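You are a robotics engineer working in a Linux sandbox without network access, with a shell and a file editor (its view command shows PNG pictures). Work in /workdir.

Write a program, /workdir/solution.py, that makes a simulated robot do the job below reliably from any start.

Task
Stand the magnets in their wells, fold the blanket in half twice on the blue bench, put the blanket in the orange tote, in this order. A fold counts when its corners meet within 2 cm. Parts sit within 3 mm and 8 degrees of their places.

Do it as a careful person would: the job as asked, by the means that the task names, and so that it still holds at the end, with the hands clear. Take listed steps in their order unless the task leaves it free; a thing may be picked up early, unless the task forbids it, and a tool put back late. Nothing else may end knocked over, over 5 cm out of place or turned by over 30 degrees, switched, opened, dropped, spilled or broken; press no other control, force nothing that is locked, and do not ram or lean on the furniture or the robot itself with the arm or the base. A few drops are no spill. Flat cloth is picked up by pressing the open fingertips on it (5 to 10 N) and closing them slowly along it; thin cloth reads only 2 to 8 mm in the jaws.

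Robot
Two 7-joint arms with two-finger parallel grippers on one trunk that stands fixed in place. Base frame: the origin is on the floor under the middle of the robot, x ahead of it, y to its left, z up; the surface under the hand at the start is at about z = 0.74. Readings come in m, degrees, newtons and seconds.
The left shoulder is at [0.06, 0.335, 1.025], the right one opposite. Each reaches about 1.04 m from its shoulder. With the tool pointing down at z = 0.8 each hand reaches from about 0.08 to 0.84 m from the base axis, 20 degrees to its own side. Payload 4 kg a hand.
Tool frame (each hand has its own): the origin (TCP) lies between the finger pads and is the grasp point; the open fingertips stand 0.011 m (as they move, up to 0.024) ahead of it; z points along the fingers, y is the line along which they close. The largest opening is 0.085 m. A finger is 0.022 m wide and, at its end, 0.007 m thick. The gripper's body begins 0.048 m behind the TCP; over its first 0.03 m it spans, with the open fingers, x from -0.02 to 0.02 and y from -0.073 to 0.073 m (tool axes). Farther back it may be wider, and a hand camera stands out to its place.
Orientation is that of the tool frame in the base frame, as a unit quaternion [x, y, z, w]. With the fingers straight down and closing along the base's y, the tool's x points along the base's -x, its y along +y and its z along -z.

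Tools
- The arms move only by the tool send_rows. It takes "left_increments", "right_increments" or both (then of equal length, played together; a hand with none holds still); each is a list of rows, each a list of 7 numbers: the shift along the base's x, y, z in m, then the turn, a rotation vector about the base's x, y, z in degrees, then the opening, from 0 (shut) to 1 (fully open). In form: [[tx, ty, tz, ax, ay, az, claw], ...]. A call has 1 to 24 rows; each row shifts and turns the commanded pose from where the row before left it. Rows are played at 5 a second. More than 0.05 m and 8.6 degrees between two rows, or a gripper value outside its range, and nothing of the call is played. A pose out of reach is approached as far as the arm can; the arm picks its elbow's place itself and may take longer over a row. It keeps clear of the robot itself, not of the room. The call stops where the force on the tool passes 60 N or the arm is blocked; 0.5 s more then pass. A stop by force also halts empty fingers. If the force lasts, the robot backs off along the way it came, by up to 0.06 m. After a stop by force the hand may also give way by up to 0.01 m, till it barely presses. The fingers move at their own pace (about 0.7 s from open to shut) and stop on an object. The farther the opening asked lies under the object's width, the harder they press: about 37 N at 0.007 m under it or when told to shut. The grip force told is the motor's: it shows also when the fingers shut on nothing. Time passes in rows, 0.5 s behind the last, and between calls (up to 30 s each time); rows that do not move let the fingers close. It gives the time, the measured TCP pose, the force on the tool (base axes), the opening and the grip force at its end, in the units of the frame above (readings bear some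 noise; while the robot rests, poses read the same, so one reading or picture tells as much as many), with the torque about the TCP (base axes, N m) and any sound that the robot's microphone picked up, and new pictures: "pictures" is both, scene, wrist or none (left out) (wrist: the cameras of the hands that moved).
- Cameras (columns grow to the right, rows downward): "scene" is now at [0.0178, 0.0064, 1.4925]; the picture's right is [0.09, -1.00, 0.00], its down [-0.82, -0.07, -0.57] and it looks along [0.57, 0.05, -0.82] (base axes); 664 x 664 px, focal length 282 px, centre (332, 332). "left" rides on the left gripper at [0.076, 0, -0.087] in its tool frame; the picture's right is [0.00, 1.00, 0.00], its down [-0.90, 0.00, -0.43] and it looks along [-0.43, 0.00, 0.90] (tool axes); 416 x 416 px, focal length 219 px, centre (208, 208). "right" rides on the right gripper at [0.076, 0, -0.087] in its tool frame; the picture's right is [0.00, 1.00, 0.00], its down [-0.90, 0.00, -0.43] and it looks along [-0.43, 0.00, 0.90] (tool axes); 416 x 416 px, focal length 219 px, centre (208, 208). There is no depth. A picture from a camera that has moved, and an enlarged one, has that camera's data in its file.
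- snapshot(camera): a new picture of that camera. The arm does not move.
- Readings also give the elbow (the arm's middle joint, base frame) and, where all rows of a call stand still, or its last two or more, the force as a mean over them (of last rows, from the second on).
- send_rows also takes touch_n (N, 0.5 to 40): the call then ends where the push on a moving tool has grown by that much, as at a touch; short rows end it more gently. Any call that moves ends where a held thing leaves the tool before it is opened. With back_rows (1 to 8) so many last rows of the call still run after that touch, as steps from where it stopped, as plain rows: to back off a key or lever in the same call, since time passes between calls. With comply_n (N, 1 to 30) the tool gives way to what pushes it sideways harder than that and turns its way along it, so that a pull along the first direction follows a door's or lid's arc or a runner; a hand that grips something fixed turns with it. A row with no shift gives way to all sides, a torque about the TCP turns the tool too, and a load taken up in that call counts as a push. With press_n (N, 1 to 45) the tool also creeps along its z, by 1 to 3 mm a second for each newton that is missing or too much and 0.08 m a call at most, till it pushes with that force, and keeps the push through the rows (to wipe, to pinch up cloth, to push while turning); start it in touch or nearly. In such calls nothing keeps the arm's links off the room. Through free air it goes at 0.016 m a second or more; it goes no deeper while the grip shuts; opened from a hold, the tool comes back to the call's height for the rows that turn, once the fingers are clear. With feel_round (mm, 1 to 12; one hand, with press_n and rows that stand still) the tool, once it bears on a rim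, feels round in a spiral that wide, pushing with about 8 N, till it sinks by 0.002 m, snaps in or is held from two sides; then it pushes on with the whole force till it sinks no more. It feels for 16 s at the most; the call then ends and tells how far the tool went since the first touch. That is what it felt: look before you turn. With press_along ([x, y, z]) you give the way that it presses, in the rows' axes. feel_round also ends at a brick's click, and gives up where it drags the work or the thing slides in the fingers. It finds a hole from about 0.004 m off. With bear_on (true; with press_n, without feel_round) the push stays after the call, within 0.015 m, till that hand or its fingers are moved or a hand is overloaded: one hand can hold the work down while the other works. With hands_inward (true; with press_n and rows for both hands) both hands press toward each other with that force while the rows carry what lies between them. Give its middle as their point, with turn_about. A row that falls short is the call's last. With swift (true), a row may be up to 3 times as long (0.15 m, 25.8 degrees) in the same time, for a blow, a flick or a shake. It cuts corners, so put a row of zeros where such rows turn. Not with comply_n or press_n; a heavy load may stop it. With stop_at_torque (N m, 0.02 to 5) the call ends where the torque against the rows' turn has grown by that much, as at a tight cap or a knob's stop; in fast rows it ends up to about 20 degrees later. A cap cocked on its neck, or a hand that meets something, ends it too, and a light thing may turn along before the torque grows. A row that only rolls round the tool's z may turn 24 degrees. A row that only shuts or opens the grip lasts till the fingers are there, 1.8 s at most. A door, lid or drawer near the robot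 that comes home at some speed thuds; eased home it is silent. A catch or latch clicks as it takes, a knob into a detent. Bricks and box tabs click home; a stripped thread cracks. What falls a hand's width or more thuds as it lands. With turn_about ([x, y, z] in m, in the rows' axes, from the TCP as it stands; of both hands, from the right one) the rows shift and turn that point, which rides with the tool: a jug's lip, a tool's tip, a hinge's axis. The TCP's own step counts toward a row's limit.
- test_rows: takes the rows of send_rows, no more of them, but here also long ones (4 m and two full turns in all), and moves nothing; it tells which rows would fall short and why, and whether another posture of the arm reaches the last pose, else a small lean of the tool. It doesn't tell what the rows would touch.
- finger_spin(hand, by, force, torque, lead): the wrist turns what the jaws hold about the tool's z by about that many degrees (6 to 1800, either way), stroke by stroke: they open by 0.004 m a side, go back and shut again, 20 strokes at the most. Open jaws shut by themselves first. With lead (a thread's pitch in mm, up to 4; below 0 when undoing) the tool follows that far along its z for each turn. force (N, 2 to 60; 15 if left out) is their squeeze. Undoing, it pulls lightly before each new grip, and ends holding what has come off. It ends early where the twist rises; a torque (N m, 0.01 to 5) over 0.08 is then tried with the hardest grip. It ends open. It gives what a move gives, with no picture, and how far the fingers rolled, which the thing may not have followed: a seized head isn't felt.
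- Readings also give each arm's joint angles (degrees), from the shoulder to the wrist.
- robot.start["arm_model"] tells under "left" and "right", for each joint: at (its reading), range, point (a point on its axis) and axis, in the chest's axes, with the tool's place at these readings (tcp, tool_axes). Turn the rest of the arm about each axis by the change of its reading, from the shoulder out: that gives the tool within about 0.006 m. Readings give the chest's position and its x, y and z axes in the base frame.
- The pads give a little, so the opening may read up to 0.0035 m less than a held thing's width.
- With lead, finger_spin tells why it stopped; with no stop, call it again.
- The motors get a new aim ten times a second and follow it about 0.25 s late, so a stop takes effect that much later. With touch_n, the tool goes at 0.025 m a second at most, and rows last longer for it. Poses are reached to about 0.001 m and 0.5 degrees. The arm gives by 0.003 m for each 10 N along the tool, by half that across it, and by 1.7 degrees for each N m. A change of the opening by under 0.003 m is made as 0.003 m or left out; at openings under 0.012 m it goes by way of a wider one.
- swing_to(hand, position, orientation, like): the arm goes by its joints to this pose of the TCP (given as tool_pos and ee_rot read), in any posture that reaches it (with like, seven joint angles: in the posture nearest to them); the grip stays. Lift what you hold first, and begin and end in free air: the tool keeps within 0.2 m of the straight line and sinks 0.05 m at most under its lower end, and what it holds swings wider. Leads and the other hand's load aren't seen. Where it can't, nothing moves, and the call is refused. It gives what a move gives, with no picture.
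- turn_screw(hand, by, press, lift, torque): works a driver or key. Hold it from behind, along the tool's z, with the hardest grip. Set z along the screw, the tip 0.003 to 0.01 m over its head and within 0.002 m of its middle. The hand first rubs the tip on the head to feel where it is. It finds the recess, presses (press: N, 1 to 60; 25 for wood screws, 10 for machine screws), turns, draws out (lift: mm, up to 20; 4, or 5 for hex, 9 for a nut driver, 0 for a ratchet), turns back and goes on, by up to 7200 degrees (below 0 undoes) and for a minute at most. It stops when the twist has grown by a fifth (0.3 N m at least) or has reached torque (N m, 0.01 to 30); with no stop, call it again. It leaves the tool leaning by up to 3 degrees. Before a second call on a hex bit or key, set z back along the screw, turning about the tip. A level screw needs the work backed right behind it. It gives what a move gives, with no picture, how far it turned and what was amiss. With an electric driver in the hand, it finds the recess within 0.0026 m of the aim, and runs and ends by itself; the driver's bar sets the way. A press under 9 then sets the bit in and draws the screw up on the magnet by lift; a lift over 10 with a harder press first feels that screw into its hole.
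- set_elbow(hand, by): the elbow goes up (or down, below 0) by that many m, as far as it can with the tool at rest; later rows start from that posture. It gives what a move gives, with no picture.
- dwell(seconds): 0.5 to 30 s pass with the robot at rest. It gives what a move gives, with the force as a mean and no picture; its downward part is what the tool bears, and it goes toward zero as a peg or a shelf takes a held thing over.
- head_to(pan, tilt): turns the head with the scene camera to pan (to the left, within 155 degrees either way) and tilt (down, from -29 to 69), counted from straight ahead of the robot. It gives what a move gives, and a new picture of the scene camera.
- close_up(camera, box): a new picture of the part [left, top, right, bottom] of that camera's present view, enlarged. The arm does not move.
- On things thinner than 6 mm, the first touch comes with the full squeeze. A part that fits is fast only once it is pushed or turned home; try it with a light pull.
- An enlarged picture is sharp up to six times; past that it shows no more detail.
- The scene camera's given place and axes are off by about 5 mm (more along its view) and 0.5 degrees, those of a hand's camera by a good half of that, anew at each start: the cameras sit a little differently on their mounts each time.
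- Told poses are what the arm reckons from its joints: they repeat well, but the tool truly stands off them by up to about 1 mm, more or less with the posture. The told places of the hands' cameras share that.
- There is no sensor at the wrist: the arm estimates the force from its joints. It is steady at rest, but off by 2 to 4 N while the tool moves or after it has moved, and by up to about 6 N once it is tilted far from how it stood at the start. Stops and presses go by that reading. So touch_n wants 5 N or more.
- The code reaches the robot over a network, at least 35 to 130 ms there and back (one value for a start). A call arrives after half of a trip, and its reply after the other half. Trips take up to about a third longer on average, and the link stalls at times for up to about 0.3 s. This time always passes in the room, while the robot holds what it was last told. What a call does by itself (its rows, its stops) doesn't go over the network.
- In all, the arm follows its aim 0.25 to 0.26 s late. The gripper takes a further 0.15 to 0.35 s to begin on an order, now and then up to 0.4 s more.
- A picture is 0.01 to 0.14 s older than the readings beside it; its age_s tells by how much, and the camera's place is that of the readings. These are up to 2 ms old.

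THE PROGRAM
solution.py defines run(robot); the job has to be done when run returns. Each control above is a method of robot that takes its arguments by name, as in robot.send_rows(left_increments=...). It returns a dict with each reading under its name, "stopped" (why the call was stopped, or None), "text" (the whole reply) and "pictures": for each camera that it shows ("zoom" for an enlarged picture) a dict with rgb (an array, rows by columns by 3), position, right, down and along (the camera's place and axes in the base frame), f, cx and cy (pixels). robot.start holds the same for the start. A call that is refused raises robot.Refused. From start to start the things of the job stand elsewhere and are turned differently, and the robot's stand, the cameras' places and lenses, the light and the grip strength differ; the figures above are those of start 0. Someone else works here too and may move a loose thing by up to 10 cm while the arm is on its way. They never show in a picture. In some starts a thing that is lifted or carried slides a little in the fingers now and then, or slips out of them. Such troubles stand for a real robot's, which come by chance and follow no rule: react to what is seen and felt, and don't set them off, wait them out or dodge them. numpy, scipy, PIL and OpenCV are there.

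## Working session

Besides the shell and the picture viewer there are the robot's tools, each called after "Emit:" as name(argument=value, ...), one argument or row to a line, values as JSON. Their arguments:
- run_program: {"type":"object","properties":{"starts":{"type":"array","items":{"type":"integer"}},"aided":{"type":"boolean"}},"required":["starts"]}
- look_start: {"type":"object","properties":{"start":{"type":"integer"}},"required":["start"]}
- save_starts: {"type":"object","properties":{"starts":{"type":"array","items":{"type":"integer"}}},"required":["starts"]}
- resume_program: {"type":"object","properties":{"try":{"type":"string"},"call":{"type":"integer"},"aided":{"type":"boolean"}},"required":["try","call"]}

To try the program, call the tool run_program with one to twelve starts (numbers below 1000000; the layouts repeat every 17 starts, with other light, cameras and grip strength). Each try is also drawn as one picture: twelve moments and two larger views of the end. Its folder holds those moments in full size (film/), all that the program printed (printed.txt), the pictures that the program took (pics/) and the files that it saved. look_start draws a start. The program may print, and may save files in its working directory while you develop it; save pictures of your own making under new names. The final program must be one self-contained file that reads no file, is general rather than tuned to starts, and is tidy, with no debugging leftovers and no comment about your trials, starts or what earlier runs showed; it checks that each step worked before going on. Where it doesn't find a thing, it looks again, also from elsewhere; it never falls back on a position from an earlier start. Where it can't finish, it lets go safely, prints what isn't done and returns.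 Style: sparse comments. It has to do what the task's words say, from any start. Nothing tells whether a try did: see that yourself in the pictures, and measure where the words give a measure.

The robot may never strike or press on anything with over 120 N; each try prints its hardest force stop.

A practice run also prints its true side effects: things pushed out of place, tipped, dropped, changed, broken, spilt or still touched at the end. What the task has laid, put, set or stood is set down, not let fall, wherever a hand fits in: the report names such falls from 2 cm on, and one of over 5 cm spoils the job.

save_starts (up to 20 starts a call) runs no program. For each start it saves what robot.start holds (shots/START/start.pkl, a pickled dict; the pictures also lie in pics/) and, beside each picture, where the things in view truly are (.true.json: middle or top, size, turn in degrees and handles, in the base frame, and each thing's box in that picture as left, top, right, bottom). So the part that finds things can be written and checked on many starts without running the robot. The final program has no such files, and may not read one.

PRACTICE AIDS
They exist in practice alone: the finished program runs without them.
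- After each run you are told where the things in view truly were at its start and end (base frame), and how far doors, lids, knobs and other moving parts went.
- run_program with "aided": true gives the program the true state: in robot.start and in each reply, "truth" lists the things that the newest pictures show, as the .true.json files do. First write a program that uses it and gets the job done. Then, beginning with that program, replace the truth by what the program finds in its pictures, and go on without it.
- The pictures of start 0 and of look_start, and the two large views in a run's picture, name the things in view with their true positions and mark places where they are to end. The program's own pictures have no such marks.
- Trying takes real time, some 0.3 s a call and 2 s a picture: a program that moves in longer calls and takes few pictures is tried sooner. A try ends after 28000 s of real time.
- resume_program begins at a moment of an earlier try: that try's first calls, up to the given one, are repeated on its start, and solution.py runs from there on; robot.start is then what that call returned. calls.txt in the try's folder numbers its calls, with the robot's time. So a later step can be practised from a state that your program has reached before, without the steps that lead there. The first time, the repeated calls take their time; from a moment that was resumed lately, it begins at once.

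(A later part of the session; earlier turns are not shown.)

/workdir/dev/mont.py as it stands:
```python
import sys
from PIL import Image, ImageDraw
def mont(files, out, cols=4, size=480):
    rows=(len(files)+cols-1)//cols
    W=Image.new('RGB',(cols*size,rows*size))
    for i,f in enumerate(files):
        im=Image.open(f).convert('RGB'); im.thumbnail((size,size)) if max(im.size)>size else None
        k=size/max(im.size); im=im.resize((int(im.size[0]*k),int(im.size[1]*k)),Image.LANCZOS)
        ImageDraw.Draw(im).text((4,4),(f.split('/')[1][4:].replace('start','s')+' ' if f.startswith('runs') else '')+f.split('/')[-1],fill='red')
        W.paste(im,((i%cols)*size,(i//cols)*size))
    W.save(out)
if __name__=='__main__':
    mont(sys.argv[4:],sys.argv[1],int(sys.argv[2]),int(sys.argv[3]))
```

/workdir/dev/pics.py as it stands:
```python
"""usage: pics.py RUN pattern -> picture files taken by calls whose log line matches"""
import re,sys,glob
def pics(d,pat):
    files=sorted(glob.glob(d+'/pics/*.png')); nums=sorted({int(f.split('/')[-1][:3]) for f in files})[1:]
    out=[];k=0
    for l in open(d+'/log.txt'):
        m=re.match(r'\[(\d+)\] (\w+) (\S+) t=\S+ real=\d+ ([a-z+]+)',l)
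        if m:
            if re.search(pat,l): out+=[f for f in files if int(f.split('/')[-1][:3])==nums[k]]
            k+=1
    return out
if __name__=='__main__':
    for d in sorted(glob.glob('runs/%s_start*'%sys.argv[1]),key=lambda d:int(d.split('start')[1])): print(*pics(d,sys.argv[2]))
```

```bash
cd /workdir && for s in 4 9 12 14; do echo "== $s"; grep -E -A1 '^## (size|found|follow|pinch)|^## STAGE|^## SETBACK' runs/066_start$s/log.txt | grep -E '^##' | awk '/STAGE rough/{p=1} p' | cut -c4-220 | sed -E 's/([0-9]\.[0-9]{3})[0-9]+/\1/g' | head -40; done | head -120
```

```text
== 4
STAGE rough 127.5
found 0.0 (0.354, 0.477)
     TRUE [346, 460, 330, 471, 587, 563] [[525, -152, 4], [300, -415, 6], [637, -729, 6], [859, -484, 15]] top 0.76
size [ -2.176 -23.887] [-7.534  -9.407] [1.294 1.251 2.115 0.873] [9.168 7.153 2.19   3.185] [0.095, 0.358] [ 0.532 -0.147  0.869 -0.479  0.302 -0.408   0.624 -0.723]
     TRUE [346, 460, 330, 471, 587, 563] [[525, -152, 4], [300, -415, 6], [637, -729, 6], [859, -484, 15]] top 0.76
pinch [(0.011, 7.9), (0.011, 8.1)]
     TRUE [350, 445, 337, 441, 569, 552] [[538, -162, 1], [303, -422, 4], [630, -724, 1], [853, -471, 15]] top 0.757
follow [0.002, 0.002]
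     TRUE [340, 396, 336, 398, 530, 514] [[692, -8, 425], [930, -252, 430], [949, -257, 34], [730, -1, 28]] top 1.204
follow [0.002, 0.002]
     TRUE [347, 440, 342, 423, 555, 548] [[340, -357, 20], [578, -609, 39], [893, -303, 1], [647, -65, 16]] top 0.788
STAGE spread 168.6
found 0.0 (0.451, 0.363)
     TRUE [337, 455, 342, 420, 553, 554] [[342, -354, 1], [559, -612, 1], [893, -303, 1], [647, -65, 16]] top 0.773
size [-46.813 -46.472] [-6.031 -4.686] [0.777 2.454 0.848  1.817] [5.837 1.874  3.203 7.559] [0.075, 1.383] [ 0.644  -0.059  0.334 -0.356  0.891 -0.306   0.583  -0.603]
     TRUE [337, 455, 342, 420, 553, 554] [[342, -354, 1], [559, -612, 1], [893, -303, 1], [647, -65, 16]] top 0.773
pinch [(0.011, 8.3), (0.011, 8.3)]
     TRUE [343, 446, 331, 444, 571, 545] [[319, -386, 1], [569, -621, 3], [885, -306, 5], [642, -81, 17]] top 0.758
follow [0.002, 0.002]
     TRUE [350, 412, 333, 398, 544, 512] [[257, -396, 33], [506, -643, 22], [500, -675, 433], [303, -406, 429]] top 1.211
follow [0.002, 0.002]
     TRUE [355, 423, 338, 440, 557, 550] [[331, -350, 1], [551, -629, 9], [888, -372, 21], [691, -97, 26]] top 0.791
STAGE spread 216.5
found 0.011 (0.463, 0.362)
     TRUE [355, 429, 333, 465, 560, 568] [[331, -350, 1], [551, -629, 9], [891, -366, 1], [713, -84, 10]] top 0.774
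size [-26.632 -46.514] [-4.501 -5.605] [3.662 0.786 0.698 1.571] [4.859  3.58   0.654 9.363] [0.019, 0.627] [ 0.331 -0.349  0.691 -0.081  0.545 -0.626  0.888 -0.37  ]
     TRUE [355, 429, 333, 465, 560, 568] [[331, -350, 1], [551, -629, 9], [891, -366, 1], [713, -84, 10]] top 0.774
pinch [(0.011, 6.8), (0.011, 8.0)]
     TRUE [354, 441, 335, 439, 564, 554] [[344, -343, 1], [562, -622, 2], [908, -347, 1], [699, -85, 21]] top 0.761
follow [0.002, 0.002]
     TRUE [345, 413, 343, 391, 525, 532] [[673, -18, 423], [914, -265, 441], [920, -262, 28], [689, -8, 32]] top 1.208
follow [0.002, 0.002]
     TRUE [352, 428, 346, 426, 561, 542] [[316, -370, 27], [570, -614, 21], [874, -312, 1], [623, -74, 21]] top 0.791
STAGE spread 254.4
found 0.0 (0.445, 0.366)
     TRUE [348, 444, 346, 414, 551, 553] [[325, -362, 1], [556, -623, 2], [874, -312, 1], [623, -74, 21]] top 0.77
size [-31.411 -34.020] [-3.384  -4.576] [0.710 0.547 0.603 1.109] [4.571 1.280 3.180 0.956] [0.089, 0.169] [ 0.622 -0.068  0.307 -0.380  0.873 -0.315  0.558 -0.624]
     TRUE [348, 444, 346, 414, 551, 553] [[325, -362, 1], [556, -623, 2], [874, -312, 1], [623, -74, 21]] top 0.77
pinch [(0.012, 9.1), (0.012, 7.3)]
     TRUE [340, 412, 346, 383, 526, 524] [[339, -361, 1], [572, -609, 1], [864, -317, 1], [606, -86, 21]] top 0.771
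== 9
STAGE rough 148.4
found 0.0 (0.474, 0.289)
     TRUE [290, 464, 252, 292, 524, 233] [[589, 141, 4], [299, 145, 5], [335, -318, 1], [388, -71, 1]] top 0.775
pinch [(0.011, 7.3), (0.011, 8.5)]
     TRUE [283, 437, 252, 276, 507, 209] [[587, 133, 1], [304, 131, 3], [333, -306, 1], [389, -60, 1]] top 0.776
follow [0.003, 0.002]
     TRUE [280, 414, 310, 414, 512, 502] [[300, -211, 436], [268, 68, 440], [181, 85, 35], [269, -213, 23]] top 1.207
follow [0.003, 0.002]
     TRUE [275, 433, 355, 431, 550, 516] [[792, -143, 21], [756, 130, 27], [324, 146, 1], [366, -207, 2]] top 0.789
STAGE spread 182.6
found 0.0 (0.469, 0.352)
     TRUE [273, 464, 355, 464, 573, 545] [[825, -133, 1], [788, 138, 3], [324, 146, 1], [366, -207, 2]] top 0.76
size [ -3.235 -26.528] [ -0.590 -77.997] [11.069  1.698  1.313  1.003 ] [9.707  0.746 4.836  1.265] [0.034, 0.908] [ 0.318  0.143  0.789  0.135  0.366 -0.207  0.809 -0.140]
     TRUE [273, 464, 355, 464, 573, 545] [[825, -133, 1], [788, 138, 3], [324, 146, 1], [366, -207, 2]] top 0.76
pinch [(0.011, 8.6), (0.011, 8.8)]
     TRUE [282, 435, 353, 440, 559, 519] [[821, -141, 1], [776, 138, 3], [341, 147, 1], [385, -204, 1]] top 0.759
follow [0.002, 0.002]
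     TRUE [336, 398, 343, 398, 534, 511] [[857, -183, 30], [840, 153, 31], [831, 172, 429], [825, -171, 427]] top 1.202
follow [0.002, 0.002]
     TRUE [353, 429, 350, 435, 560, 554] [[753, -185, 1], [754, 168, 1], [325, 176, 23], [318, -174, 22]] top 0.791
STAGE spread 221.1
found 0.0 (0.360, 0.466)
     TRUE [353, 444, 342, 470, 570, 577] [[753, -185, 1], [754, 168, 1], [310, 175, 3], [283, -166, 1]] top 0.772
size [-39.342 -21.486] [-0.831 -4.257 ] [0.160 2.053 1.098 1.161 ] [4.851 5.553 2.909  5.323] [0.116, 1.874] [ 0.755  0.168  0.319  0.172  0.755 -0.185  0.301 -0.178]
     TRUE [353, 444, 342, 470, 570, 577] [[753, -185, 1], [754, 168, 1], [310, 175, 3], [283, -166, 1]] top 0.772
pinch [(0.012, 8.7), (0.012, 7.5)]
     TRUE [349, 439, 342, 445, 568, 553] [[742, -184, 0], [739, 165, 1], [300, 174, 1], [297, -168, 2]] top 0.757
follow [0.002, 0.002]
     TRUE [345, 410, 351, 412, 543, 533] [[279, -203, 432], [269, 142, 433], [259, 154, 23], [236, -197, 22]] top 1.205
follow [0.002, 0.002]
     TRUE [345, 429, 356, 436, 563, 550] [[775, -202, 23], [769, 143, 21], [340, 156, 1], [339, -200, 2]] top 0.788
STAGE spread 260.3
found 0.0 (0.367, 0.440)
     TRUE [353, 424, 356, 425, 556, 549] [[764, -205, 1], [764, 148, 1], [340, 156, 1], [339, -200, 2]] top 0.773
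size [-39.429 -37.168] [-2.581 -1.137] [2.474 0.722 0.717  0.705] [1.791 2.393  3.253 0.214] [0.051, 0.116] [ 0.344  0.152  0.779  0.149  0.341 -0.199  0.779 -0.204]
     TRUE [353, 424, 356, 425, 556, 549] [[764, -205, 1], [764, 148, 1], [340, 156, 1], [339, -200, 2]] top 0.773
pinch [(0.012, 7.7), (0.012, 8.6)]
     TRUE [350, 425, 355, 394, 532, 548] [[750, -201, 11], [769, 149, 1], [344, 143, 1], [356, -212, 2]] top 0.774
== 12
STAGE rough 150.8
found 0.0 (0.474, 0.361)
     TRUE [342, 471, 353, 456, 587, 572] [[340, 371, 14], [681, 344, 2], [652, -127, 1], [301, -84, 1]] top 0.754
size [ -1.541 -23.802] [ -2.952 -14.664] [0.760 1.448 2.858 1.395] [10.286  6.215  4.061  3.916] [0.113, 0.314] [ 0.664 -0.133   0.691  0.339  0.314 -0.091  0.351  0.358]
     TRUE [342, 471, 353, 456, 587, 572] [[340, 371, 14], [681, 344, 2], [652, -127, 1], [301, -84, 1]] top 0.754
pinch [(0.010, 9.0), (0.011, 7.5)]
     TRUE [317, 455, 329, 470, 571, 557] [[352, 377, 10], [668, 342, 7], [647, -113, 15], [318, -92, 1]] top 0.76
follow [0.002, 0.002]
     TRUE [282, 465, 334, 468, 580, 536] [[312, 436, 51], [284, 410, 331], [272, -55, 358], [284, -31, 25]] top 1.1
follow [0.002, 0.002]
     TRUE [313, 467, 320, 473, 576, 557] [[351, 437, 8], [663, 411, 29], [648, -56, 42], [331, -36, 1]] top 0.793
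STAGE spread 187.7
found 0.0 (0.470, 0.356)
     TRUE [352, 454, 344, 473, 586, 573] [[351, 437, 8], [702, 401, 3], [674, -53, 11], [330, -36, 1]] top 0.753
size [-24.302  -6.763] [ -3.299 -18.67  ] [1.023 0.923 3.453  2.908] [1.710 1.138 8.39   7.381] [0.048, 0.237] [ 0.696  0.400  0.666 -0.049  0.346  0.431  0.330 -0.036]
     TRUE [352, 454, 344, 473, 586, 573] [[351, 437, 8], [702, 401, 3], [674, -53, 11], [330, -36, 1]] top 0.753
pinch [(0.010, 7.6), (0.010, 6.8)]
     TRUE [320, 467, 317, 471, 574, 560] [[369, 435, 9], [688, 410, 2], [665, -57, 6], [348, -36, 1]] top 0.758
follow [0.002, 0.002]
     TRUE [291, 467, 278, 463, 550, 540] [[754, 351, 317], [770, 350, 26], [776, -117, 28], [773, -112, 306]] top 1.086
follow [0.002, 0.002]
     TRUE [308, 469, 298, 471, 563, 555] [[385, 355, 24], [693, 351, 3], [691, -118, 7], [393, -116, 16]] top 0.791
STAGE spread 226.4
found 0.0 (0.475, 0.319)
     TRUE [286, 469, 283, 473, 551, 548] [[407, 355, 1], [693, 351, 3], [691, -118, 7], [408, -118, 1]] top 0.747
size [-7.665 -4.526 ] [-38.106 -37.804] [1.395 1.482 1.018 1.181 ] [1.471  0.791 3.277 1.731] [0.030, 0.079] [ 0.698 -0.122  0.697  0.345  0.381 -0.122  0.379  0.348 ]
     TRUE [286, 469, 283, 473, 551, 548] [[407, 355, 1], [693, 351, 3], [691, -118, 7], [408, -118, 1]] top 0.747
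pinch [(0.011, 8.3), (0.011, 7.1)]
     TRUE [267, 472, 269, 471, 545, 539] [[419, 356, 1], [686, 350, 3], [682, -122, 7], [413, -115, 6]] top 0.759
follow [0.002, 0.003]
     TRUE [218, 467, 267, 466, 515, 535] [[754, 367, 273], [763, 362, 55], [780, -105, 67], [752, -96, 333]] top 1.084
follow [0.002, 0.003]
     TRUE [240, 468, 256, 467, 526, 530] [[404, 370, 1], [644, 366, 2], [638, -102, 7], [384, -95, 41]] top 0.793
STAGE spread 260.7
found 0.0 (0.493, 0.291)
     TRUE [239, 469, 261, 461, 527, 528] [[405, 370, 1], [644, 366, 2], [638, -103, 7], [377, -90, 23]] top 0.776
pinch [(0.011, 8.1), (0.010, 7.3)]
     TRUE [225, 461, 242, 469, 523, 517] [[404, 372, 1], [629, 363, 7], [634, -98, 1], [392, -97, 14]] top 0.767
follow [0.002, 0.002]
```

```bash
cd /workdir && python3 dev/pics.py 066 'inspect<find' | head -12 | cut -c1-600
```

```text
runs/066_start0/pics/011_left.png runs/066_start0/pics/011_right.png
runs/066_start1/pics/011_left.png runs/066_start1/pics/011_right.png runs/066_start1/pics/069_left.png runs/066_start1/pics/069_right.png runs/066_start1/pics/084_left.png runs/066_start1/pics/084_right.png runs/066_start1/pics/101_left.png runs/066_start1/pics/101_right.png runs/066_start1/pics/116_left.png runs/066_start1/pics/116_right.png
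runs/066_start2/pics/011_left.png runs/066_start2/pics/011_right.png runs/066_start2/pics/055_left.png runs/066_start2/pics/055_right.png runs/066_start2/pics/072_left.png runs/066_start2/pics/072_right.png runs/066_start2/pics/075_left.png runs/066_start2/pics/080_left.png runs/066_start2/pics/081_left.png runs/066_start2/pics/086_left.png runs/066_start2/pics/087_left.png runs/066_start2/pics/088_left.png runs/066_start2/pics/090_left.png runs/066_start2/pics/092_left.png runs/066_start2/pics/093_left.png runs/066_start2/pics/095_left.png runs/066_start2/pics/095_right.png runs/066_start2/pi
runs/066_start3/pics/011_left.png runs/066_start3/pics/011_right.png runs/066_start3/pics/122_left.png runs/066_start3/pics/122_right.png
runs/066_start4/pics/011_left.png runs/066_start4/pics/011_right.png runs/066_start4/pics/061_left.png runs/066_start4/pics/061_right.png runs/066_start4/pics/083_right.png runs/066_start4/pics/099_left.png runs/066_start4/pics/099_right.png runs/066_start4/pics/113_left.png runs/066_start4/pics/113_right.png
runs/066_start5/pics/011_left.png runs/066_start5/pics/011_right.png runs/066_start5/pics/072_left.png runs/066_start5/pics/072_right.png runs/066_start5/pics/087_left.png runs/066_start5/pics/087_right.png runs/066_start5/pics/105_left.png runs/066_start5/pics/123_left.png
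runs/066_start7/pics/011_left.png runs/066_start7/pics/011_right.png runs/066_start7/pics/127_right.png
runs/066_start9/pics/011_left.png runs/066_start9/pics/011_right.png runs/066_start9/pics/070_left.png runs/066_start9/pics/070_right.png runs/066_start9/pics/085_left.png runs/066_start9/pics/085_right.png runs/066_start9/pics/102_left.png runs/066_start9/pics/102_right.png runs/066_start9/pics/121_right.png
runs/066_start12/pics/013_left.png runs/066_start12/pics/013_right.png runs/066_start12/pics/071_left.png runs/066_start12/pics/071_right.png runs/066_start12/pics/086_left.png runs/066_start12/pics/086_right.png runs/066_start12/pics/100_left.png runs/066_start12/pics/100_right.png runs/066_start12/pics/113_left.png runs/066_start12/pics/113_right.png
runs/066_start13/pics/011_left.png runs/066_start13/pics/011_right.png runs/066_start13/pics/115_left.png runs/066_start13/pics/115_right.png runs/066_start13/pics/131_left.png runs/066_start13/pics/131_right.png
runs/066_start14/pics/011_left.png runs/066_start14/pics/011_right.png runs/066_start14/pics/083_left.png runs/066_start14/pics/083_right.png runs/066_start14/pics/099_left.png runs/066_start14/pics/099_right.png runs/066_start14/pics/115_left.png runs/066_start14/pics/115_right.png runs/066_start14/pics/120_left.png runs/066_start14/pics/124_left.png
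runs/066_start15/pics/011_left.png runs/066_start15/pics/011_right.png runs/066_start15/pics/055_left.png runs/066_start15/pics/055_right.png runs/066_start15/pics/071_left.png runs/066_start15/pics/071_right.png runs/066_start15/pics/076_left.png runs/066_start15/pics/081_left.png runs/066_start15/pics/086_left.png
```

```bash
cd /workdir && python3 dev/mont.py v/a.png 4 416 runs/066_start4/pics/{061_left,061_right,083_right,099_left}.png runs/066_start9/pics/{070_right,085_right,102_right,121_right}.png runs/066_start12/pics/{071_left,086_left,100_left,113_left}.png runs/066_start14/pics/{083_left,099_left,115_left,120_left}.png
```

```text
(no output)
```

View /workdir/v/a.png

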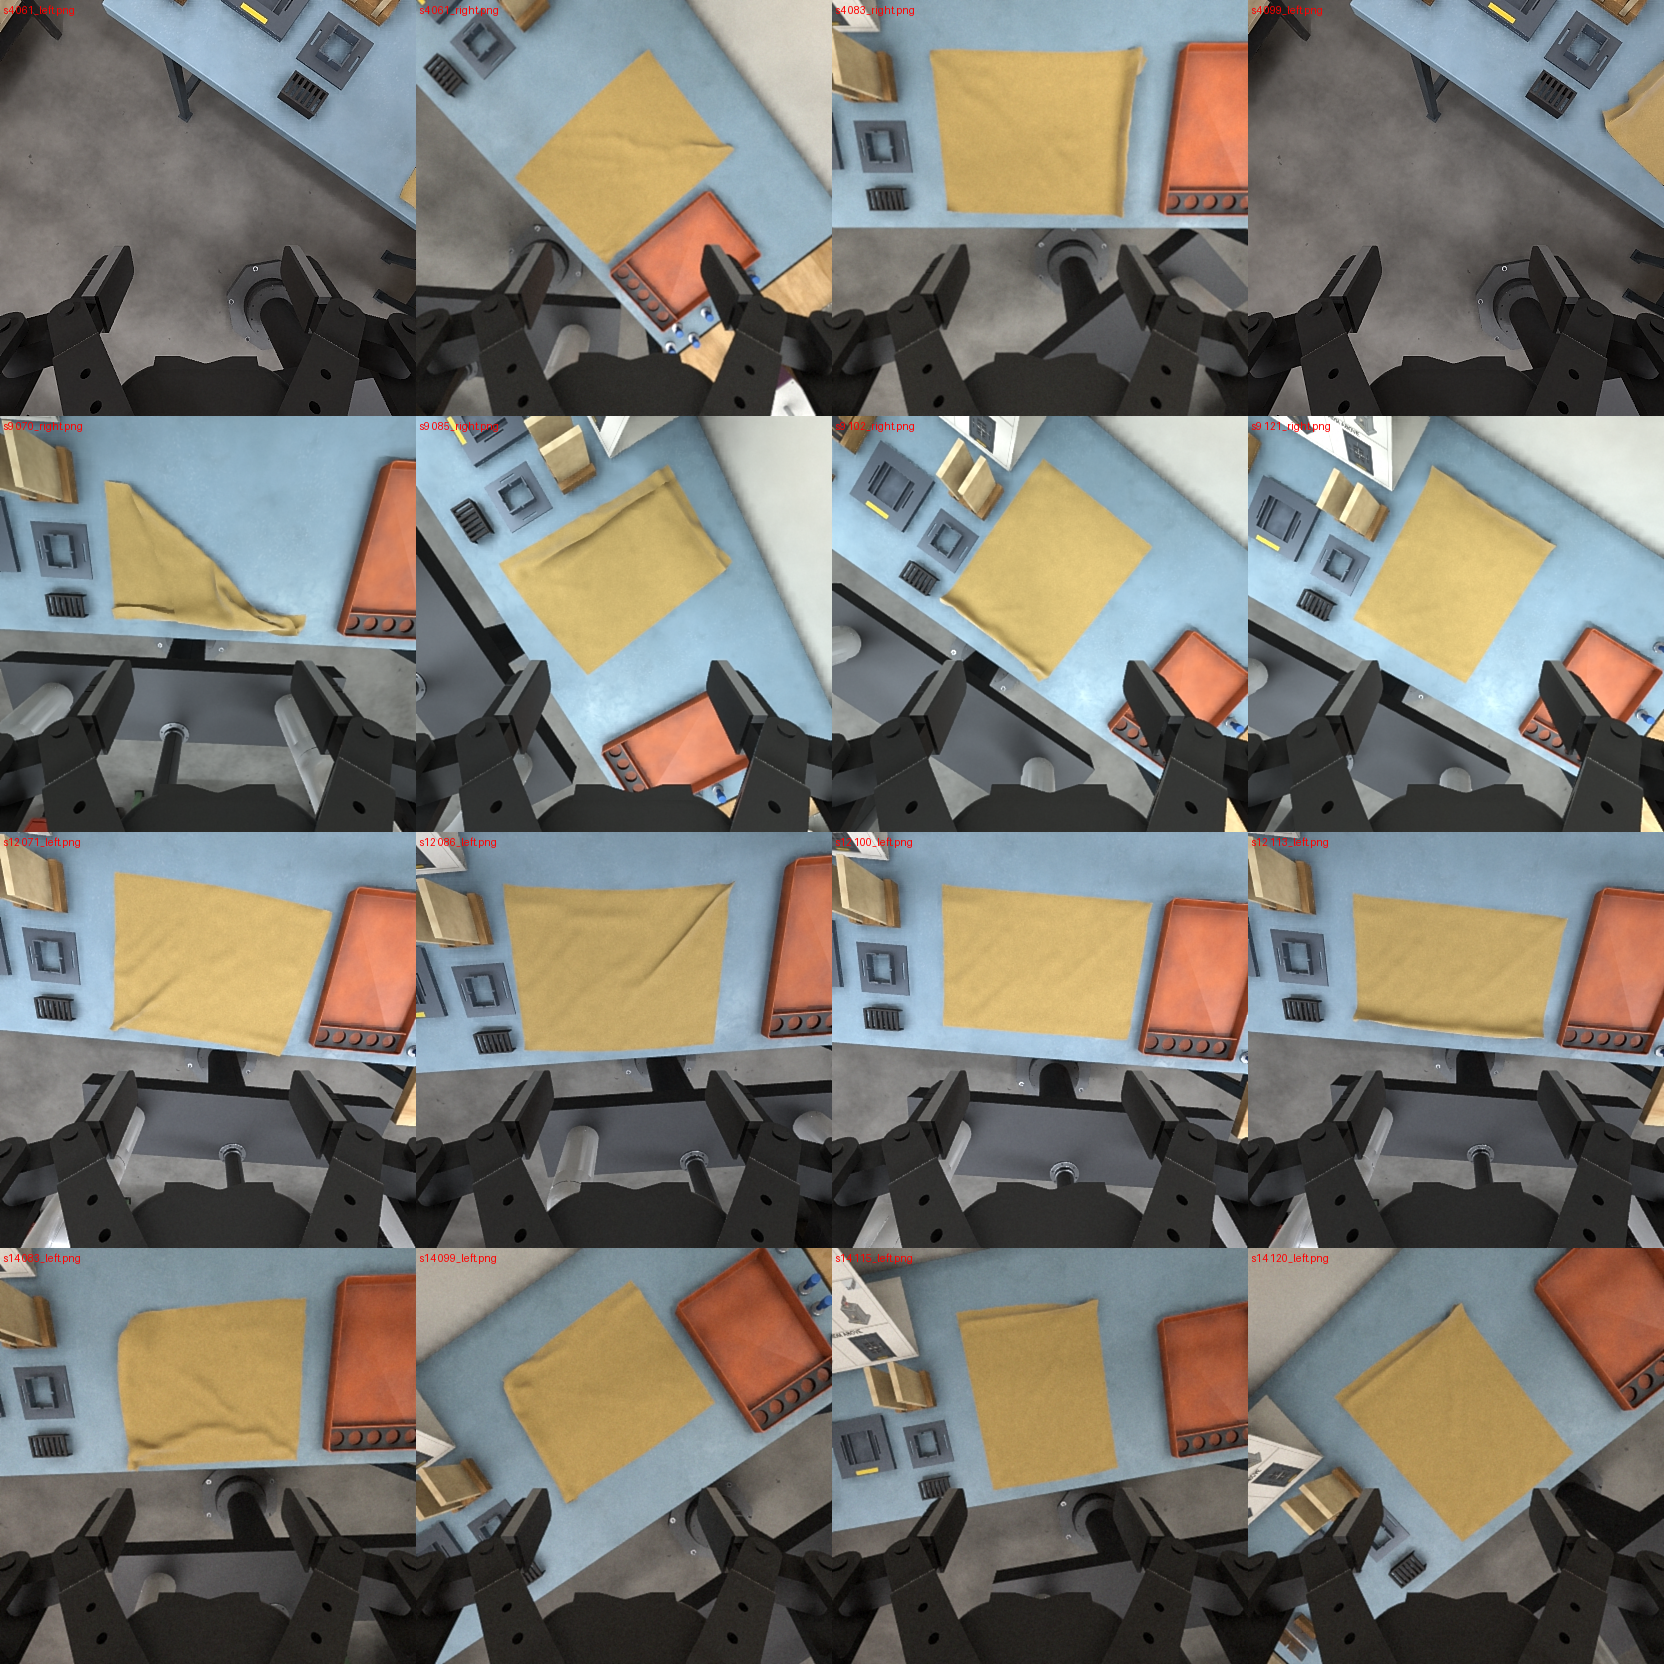

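```bash
cd /workdir && for s in 0 3 7 13 14 5; do echo "== $s"; grep -E -A1 '^## (stretch|flap)|^## STAGE|^## SETBACK|^## lifted' runs/066_start$s/log.txt | grep -E '^##' | awk '/STAGE rough/{exit} {print}' | cut -c4-250 | sed -E 's/([0-9]\.[0-9]{3})[0-9]+/\1/g; s/array//g; s/ +/ /g' | awk '/^lifted/{printf "L%s ", $2; next} /^stretch/{printf "S%s", $2; getline; print " " $2,$3,$4,$5,$6,$7; next} /^flap/{print; getline; next} {print}'; done
```

```text
== 0
L[(0.002, L[(0.002, S0.466 [249, 357, 256, 400, 212, 472]
L[(0.001, S0.457 [299, 335, 257, 260, 45, 507]
L[(0.002, S0.501 [316, 389, 254, 278, 94, 568]
flap [(([0.036, 0.063]), True, 0.31), (([0.035, 0.064]), True, 0.31), (([0.036, 0.063]), True, 0.31), (([0.035, 0.064]), True, 0.31), (([0.035, 0.065]), True, 0.309)]
L[(0.002, L[(0.003, S0.559 [329, 395, 274, 403, 571, 126]
flap [(([ 0.242, -0.237]), False, 0.509), (([0.1 , 0.082]), True, 0.268), (([ 0.242, -0.237]), False, 0.509), (([0.1 , 0.082]), True, 0.268), (([0.098, 0.082]), True, 0.269)]
L[(0.002, L[(0.002, S0.378 [300, 377, 285, 213, 307, 356]
== 3
L[(0.004, L[(0.002, S0.496 [185, 399, 137, 376, 512, 267]
flap [(([ 0.254, -0.168]), False, 0.408), (([ 0.253, -0.165]), False, 0.405), (([ 0.281, -0.195]), False, 0.434), (([ 0.25, -0.15]), False, 0.391), (([0.282, 0.225]), True, 0.016)]
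L[(0.003, S0.491 [181, 443, 317, 360, 505, 207]
flap [(([ 0.138, -0.044]), True, 0.319), (([ 0.138, -0.044]), True, 0.319), (([ 0.26 , -0.214]), True, 0.451), (([ 0.138, -0.044]), True, 0.319), (([0.171, 0.18 ]), True, 0.132)]
L[(0.002, L[(0.003, S0.402 [220, 420, 212, 425, 505, 443]
L[(0.002, S0.574 [302, 421, 317, 426, 584, 147]
flap [(([ 0.235, -0.24 ]), False, 0.521), (([ 0.134, -0.065]), True, 0.377), (([ 0.235, -0.24 ]), False, 0.521), (([0.128, 0.082]), True, 0.254), (([0.13 , 0.103]), True, 0.237)]
L[(0.002, S0.423 [323, 271, 276, 449, 547, 140]
== 7
L[(0.004, L[(0.002, S0.528 [199, 371, 317, 322, 547, 137]
flap [(([0.229, 0.194]), False, 0.453), (([0.229, 0.194]), False, 0.453), (([0.229, 0.194]), False, 0.453), (([ 0.168, -0.178]), True, 0.143), (([ 0.168, -0.178]), True, 0.143)]
L[(0.002, L[(0.002, S0.516 [310, 401, 286, 341, 101, 539]
flap [(([ 0.066, -0.081]), True, 0.28), (([ 0.066, -0.081]), True, 0.28), (([0.241, 0.144]), False, 0.396), (([ 0.065, -0.081]), True, 0.28), (([ 0.065, -0.081]), True, 0.28)]
L[(0.003, L[(0.004, S0.481 [225, 406, 290, 371, 483, 192]
L[(0.002, S0.514 [226, 449, 333, 363, 531, 166]
flap [(([0.107, 0.033]), True, 0.335), (([0.107, 0.033]), True, 0.335), (([0.293, 0.226]), True, 0.473), (([0.109, 0.031]), True, 0.332), (([ 0.117, -0.145]), True, 0.201)]
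L[(0.002, S0.375 [211, 222, 322, 380, 394, 205]
== 13
L[(0.002, L[(0.008, S0.468 [111, 453, 264, 415, 525, 367]
L[(0.003, S0.469 [71, 421, 97, 445, 381, 474]
L[(0.004, S0.453 [214, 370, 218, 446, 250, 496]
L[(0.003, S0.457 [207, 369, 187, 440, 266, 489]
L[(0.002, S0.537 [299, 431, 217, 433, 221, 593]
flap [(([ 0.106, -0.113]), True, 0.416), (([ 0.106, -0.113]), True, 0.416), (([ 0.108, -0.113]), True, 0.415), (([ 0.106, -0.113]), True, 0.416), (([0.15 , 0.124]), True, 0.196)]
L[(0.002, S0.432 [280, 246, 195, 417, 230, 402]
== 14
L[(0.003, L[(0.003, S0.585 [329, 403, 307, 435, 618, 120]
flap [(([ 0.169, -0.016]), True, 0.323), (([ 0.169, -0.016]), True, 0.323), (([ 0.266, -0.154]), False, 0.438), (([0.143, 0.126]), True, 0.215), (([0.143, 0.126]), True, 0.215)]
L[(0.002, L[(0.004, S0.507 [276, 408, 295, 402, 190, 526]
flap [(([ 0.103, -0.041]), True, 0.341), (([ 0.103, -0.041]), True, 0.341), (([ 0.103, -0.041]), True, 0.341), (([ 0.103, -0.04 ]), True, 0.34), (([0.134, 0.105]), True, 0.209)]
L[(0.002, S0.379 [305, 304, 273, 431, 414, 504]
== 5
L[(0.004, L[(0.002, S0.388 [281, 355, 85, 393, 419, 368]
L[(0.002, S0.586 [316, 395, 309, 441, 602, 138]
flap [(([ 0.136, -0.039]), True, 0.358), (([0.083, 0.087]), True, 0.287), (([ 0.239, -0.165]), False, 0.453), (([0.084, 0.086]), True, 0.287), (([0.084, 0.086]), True, 0.287)]
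L[(0.002, S0.400 [279, 428, 344, 172, 481, 160]
```

```bash
cd /workdir && for s in 0 13 3; do echo "== $s"; grep -E -A2 'send_rows stretch' runs/066_start$s/log.txt | grep -vE '^--|^     c |^##' | sed -E 's/ real=[0-9]+//; s/q\[[^]]*\]//g; s/send_rows stretch[^ ]*//' | cut -c1-260 | head -14; done; for s in 2 14 15; do echo "== $s"; grep -E -B4 'arms would meet' runs/066_start$s/log.txt | head -6 | cut -c1-330; done
```

```text
== 0
[24]  t=70.6  | l [0.6197 0.4923 0.9597] F[-0.2, -4.6, -2.7] gap 0.0036 g7.5  | r [0.6208 0.0259 0.9608] F[1.2, 5.3, 0.1] gap 0.0036 g6.7 
     > stopped in row 9 (right hand): the force on the tool changed by as much as was asked; the commanded pose now lies on the row's line, as far along as the tool got
[35]  t=106.0  | l [0.621  0.488  0.9602] F[-0.1, -3.2, -0.1] gap 0.0016 g36.9  | r [0.6204 0.0306 0.9613] F[1.3, 4.2, -0.1] gap 0.0024 g37.1 
     > stopped in row 7 (left hand): the force on the tool changed by as much as was asked; the commanded pose now lies on the row's line, as far along as the tool got
[47]  t=145.2  | l [0.6198 0.5084 0.9595] F[1.8, -5.7, -1.2] gap 0.0016 g37.0  | r [0.6197 0.0073 0.9617] F[1.6, 4.9, -0.3] gap 0.0028 g5.2 
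     > stopped in row 10 (left hand): the force on the tool changed by as much as was asked; the commanded pose now lies on the row's line, as far along as the tool got
[67]  t=206.1  | l [0.6198 0.5377 0.9599] F[0.7, -2.9, 0.1] gap 0.0028 g35.2  | r [ 0.6194 -0.0213  0.9601] F[0.1, 5.5, -0.1] gap 0.0036 g7.8 
     > stopped in row 10 (left hand): the force on the tool changed by as much as was asked; the commanded pose now lies on the row's line, as far along as the tool got
[88]  t=268.4  | l [0.6198 0.4474 0.9596] F[1.0, -3.1, -1.1] gap 0.0032 g14.1  | r [0.6209 0.0692 0.9621] F[-0.5, 3.8, 0.5] gap 0.0024 g36.5 
     > stopped in row 5 (right hand): the force on the tool changed by as much as was asked; the commanded pose now lies on the row's line, as far along as the tool got
== 13
[24]  t=67.7  | l [0.6321 0.4525 0.9594] F[0.3, -6.6, -1.0] gap 0.0031 g6.0  | r [ 0.634  -0.0159  0.9605] F[0.1, 5.9, -0.5] gap 0.0084 g33.0 
     > stopped in row 8 (left hand): the force on the tool changed by as much as was asked; the commanded pose now lies on the row's line, as far along as the tool got
[35]  t=103.2  | l [0.6336 0.4531 0.9599] F[1.8, -6.5, -1.4] gap 0.0031 g40.5  | r [ 0.6339 -0.0166  0.9607] F[-0.4, 7.0, 1.1] gap 0.0037 g40.9 
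     > stopped in row 9 (right hand): the force on the tool changed by as much as was asked; the commanded pose now lies on the row's line, as far along as the tool got
[48]  t=140.6  | l [0.6326 0.4455 0.9592] F[1.1, -6.7, -0.5] gap 0.0031 g40.8  | r [ 0.6324 -0.0084  0.9614] F[-0.4, 5.6, 0.3] gap 0.004 g40.9 
     > stopped in row 9 (right hand): the force on the tool changed by as much as was asked; the commanded pose now lies on the row's line, as far along as the tool got
[59]  t=175.2  | l [0.6314 0.4466 0.9591] F[-0.1, -6.0, -0.4] gap 0.0031 g6.8  | r [ 0.6351 -0.0106  0.9616] F[-0.7, 5.8, 0.2] gap 0.004 g41.6 
     > stopped in row 9 (left hand): the force on the tool changed by as much as was asked; the commanded pose now lies on the row's line, as far along as the tool got
[71]  t=211.6  | l [0.6323 0.4881 0.9591] F[1.5, -8.3, -0.8] gap 0.0031 g7.2  | r [ 0.6335 -0.0499  0.9611] F[0.2, 7.7, -0.4] gap 0.0031 g12.5 
     > stopped in row 10 (right hand): the force on the tool changed by as much as was asked; the commanded pose now lies on the row's line, as far along as the tool got
[82]  t=242.1  | l [0.6111 0.4892 1.1196] F[0.6, -3.2, -1.1] gap 0.0031 g7.2  | r [0.6125 0.057  1.1201] F[-0.9, 4.5, 1.7] gap 0.0025 g12.5 
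     > stopped in row 5 (left hand): the force on the tool changed by as much as was asked; the commanded pose now lies on the row's line, as far along as the tool got
== 3
[29]  t=86.9  | l [0.6328 0.465  0.9596] F[0.7, -3.7, 0.6] gap 0.0044 g8.1  | r [ 0.633  -0.032   0.9595] F[-2.8, 0.7, -1.1] gap 0.0032 g6.7 
     > stopped in row 12 (right hand): the force on the tool changed by as much as was asked; the commanded pose now lies on the row's line, as far along as the tool got
[46]  t=140.1  | l [0.6327 0.4619 0.9589] F[0.6, -4.5, -0.1] gap 0.0036 g15.6  | r [ 0.6334 -0.0294  0.9611] F[-1.1, 3.7, -1.7] gap 0.0032 g22.7 
     > stopped in row 10 (right hand): the force on the tool changed by as much as was asked; the commanded pose now lies on the row's line, as far along as the tool got
[66]  t=198.7  | l [0.6331 0.4177 0.96  ] F[0.6, 0.0, 2.0] gap 0.0021 g5.6  | r [0.6335 0.0155 0.9613] F[-3.0, -0.7, -1.4] gap 0.0025 g8.7 
     > stopped in row 7 (right hand): the force on the tool changed by as much as was asked; the commanded pose now lies on the row's line, as far along as the tool got
[77]  t=233.9  | l [0.632  0.5042 0.96  ] F[-0.4, -5.4, 0.3] gap 0.0015 g28.1  | r [ 0.6346 -0.0705  0.9614] F[0.0, 2.9, -2.1] gap 0.0032 g28.9 
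     > stopped in row 9 (right hand): the force on the tool changed by as much as was asked; the commanded pose now lies on the row's line, as far along as the tool got
[87]  t=262.3  | l [0.6181 0.4408 1.1196] F[1.5, -1.6, -0.8] gap 0.0015 g28.6  | r [0.6199 0.0175 1.1205] F[-4.8, 3.6, -4.3] gap 0.0025 g8.9 
     > stopped in row 5 (right hand): the force on the tool changed by as much as was asked; the commanded pose now lies on the row's line, as far along as the tool got
== 2
## hem 0.355 0.01 0.61 0.039 2.7381459852870194 [0.4392 0.2145 0.74  ]
## spreading [29.9, 70.4, 26.1]
## hem 0.475 0.062 0.81 0.159 -266.2550729332513 [0.6537 0.0555 0.74  ]
## spreading [10.3, 37.2, 5.9]
## SETBACK the arms would meet 152.8
--
== 14
## hem 0.475 0.011 0.62 0.021 -90.55625244166406 [0.6781 0.3939 0.74  ]
## spreading [1109.5, 35.2, 1097.9]
[88] send_rows reach<spread<unfold t=262.2 real=1028  | l [0.5041 0.5648 1.0599] F[1.3, -0.9, 1.6] gap 0.0853 g0.0 q[-31   8  -3  96   0  51   1]
[89] send_rows reach<spread<unfold t=263.0 real=1029  | r [ 0.56   -0.341   1.0607] F[2.1, -1.4, 0.1] gap 0.0853 g0.0 q[ 55  13  69  98 -21  54  20]
## SETBACK the arms would meet 263.0
--
== 15
## hem 0.475 0.011 0.47 0.031 -90.55625244166406 [0.6783 0.3094 0.74  ]
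## spreading [586.4, 11.5, 581.1]
[53] send_rows reach<spread<unfold t=154.5 real=515  | l [0.5205 0.5296 1.0594] F[1.4, -2.8, 1.6] gap 0.0853 g0.1 q[-31   8  -9  97   2  50  -1]
[54] send_rows reach<spread<unfold t=155.3 real=516  | r [ 0.5588 -0.3658  1.0601] F[0.0, -0.6, 1.9] gap 0.0853 g0.0 q[16  8 23 98 -6 51  6]
## SETBACK the arms would meet 155.3
--
```

```bash
cd /workdir && python3 dev/pics.py 066 'peek<take_tail' > /tmp/p.txt; python3 dev/mont.py v/a.png 6 300 $(sed -n 1p /tmp/p.txt | tr ' ' '\n' | head -6) $(sed -n 10p /tmp/p.txt | tr ' ' '\n' | head -6) $(sed -n 4p /tmp/p.txt | tr ' ' '\n' | head -6) $(sed -n 7p /tmp/p.txt | tr ' ' '\n' | head -6)
```

```text
(no output)
```

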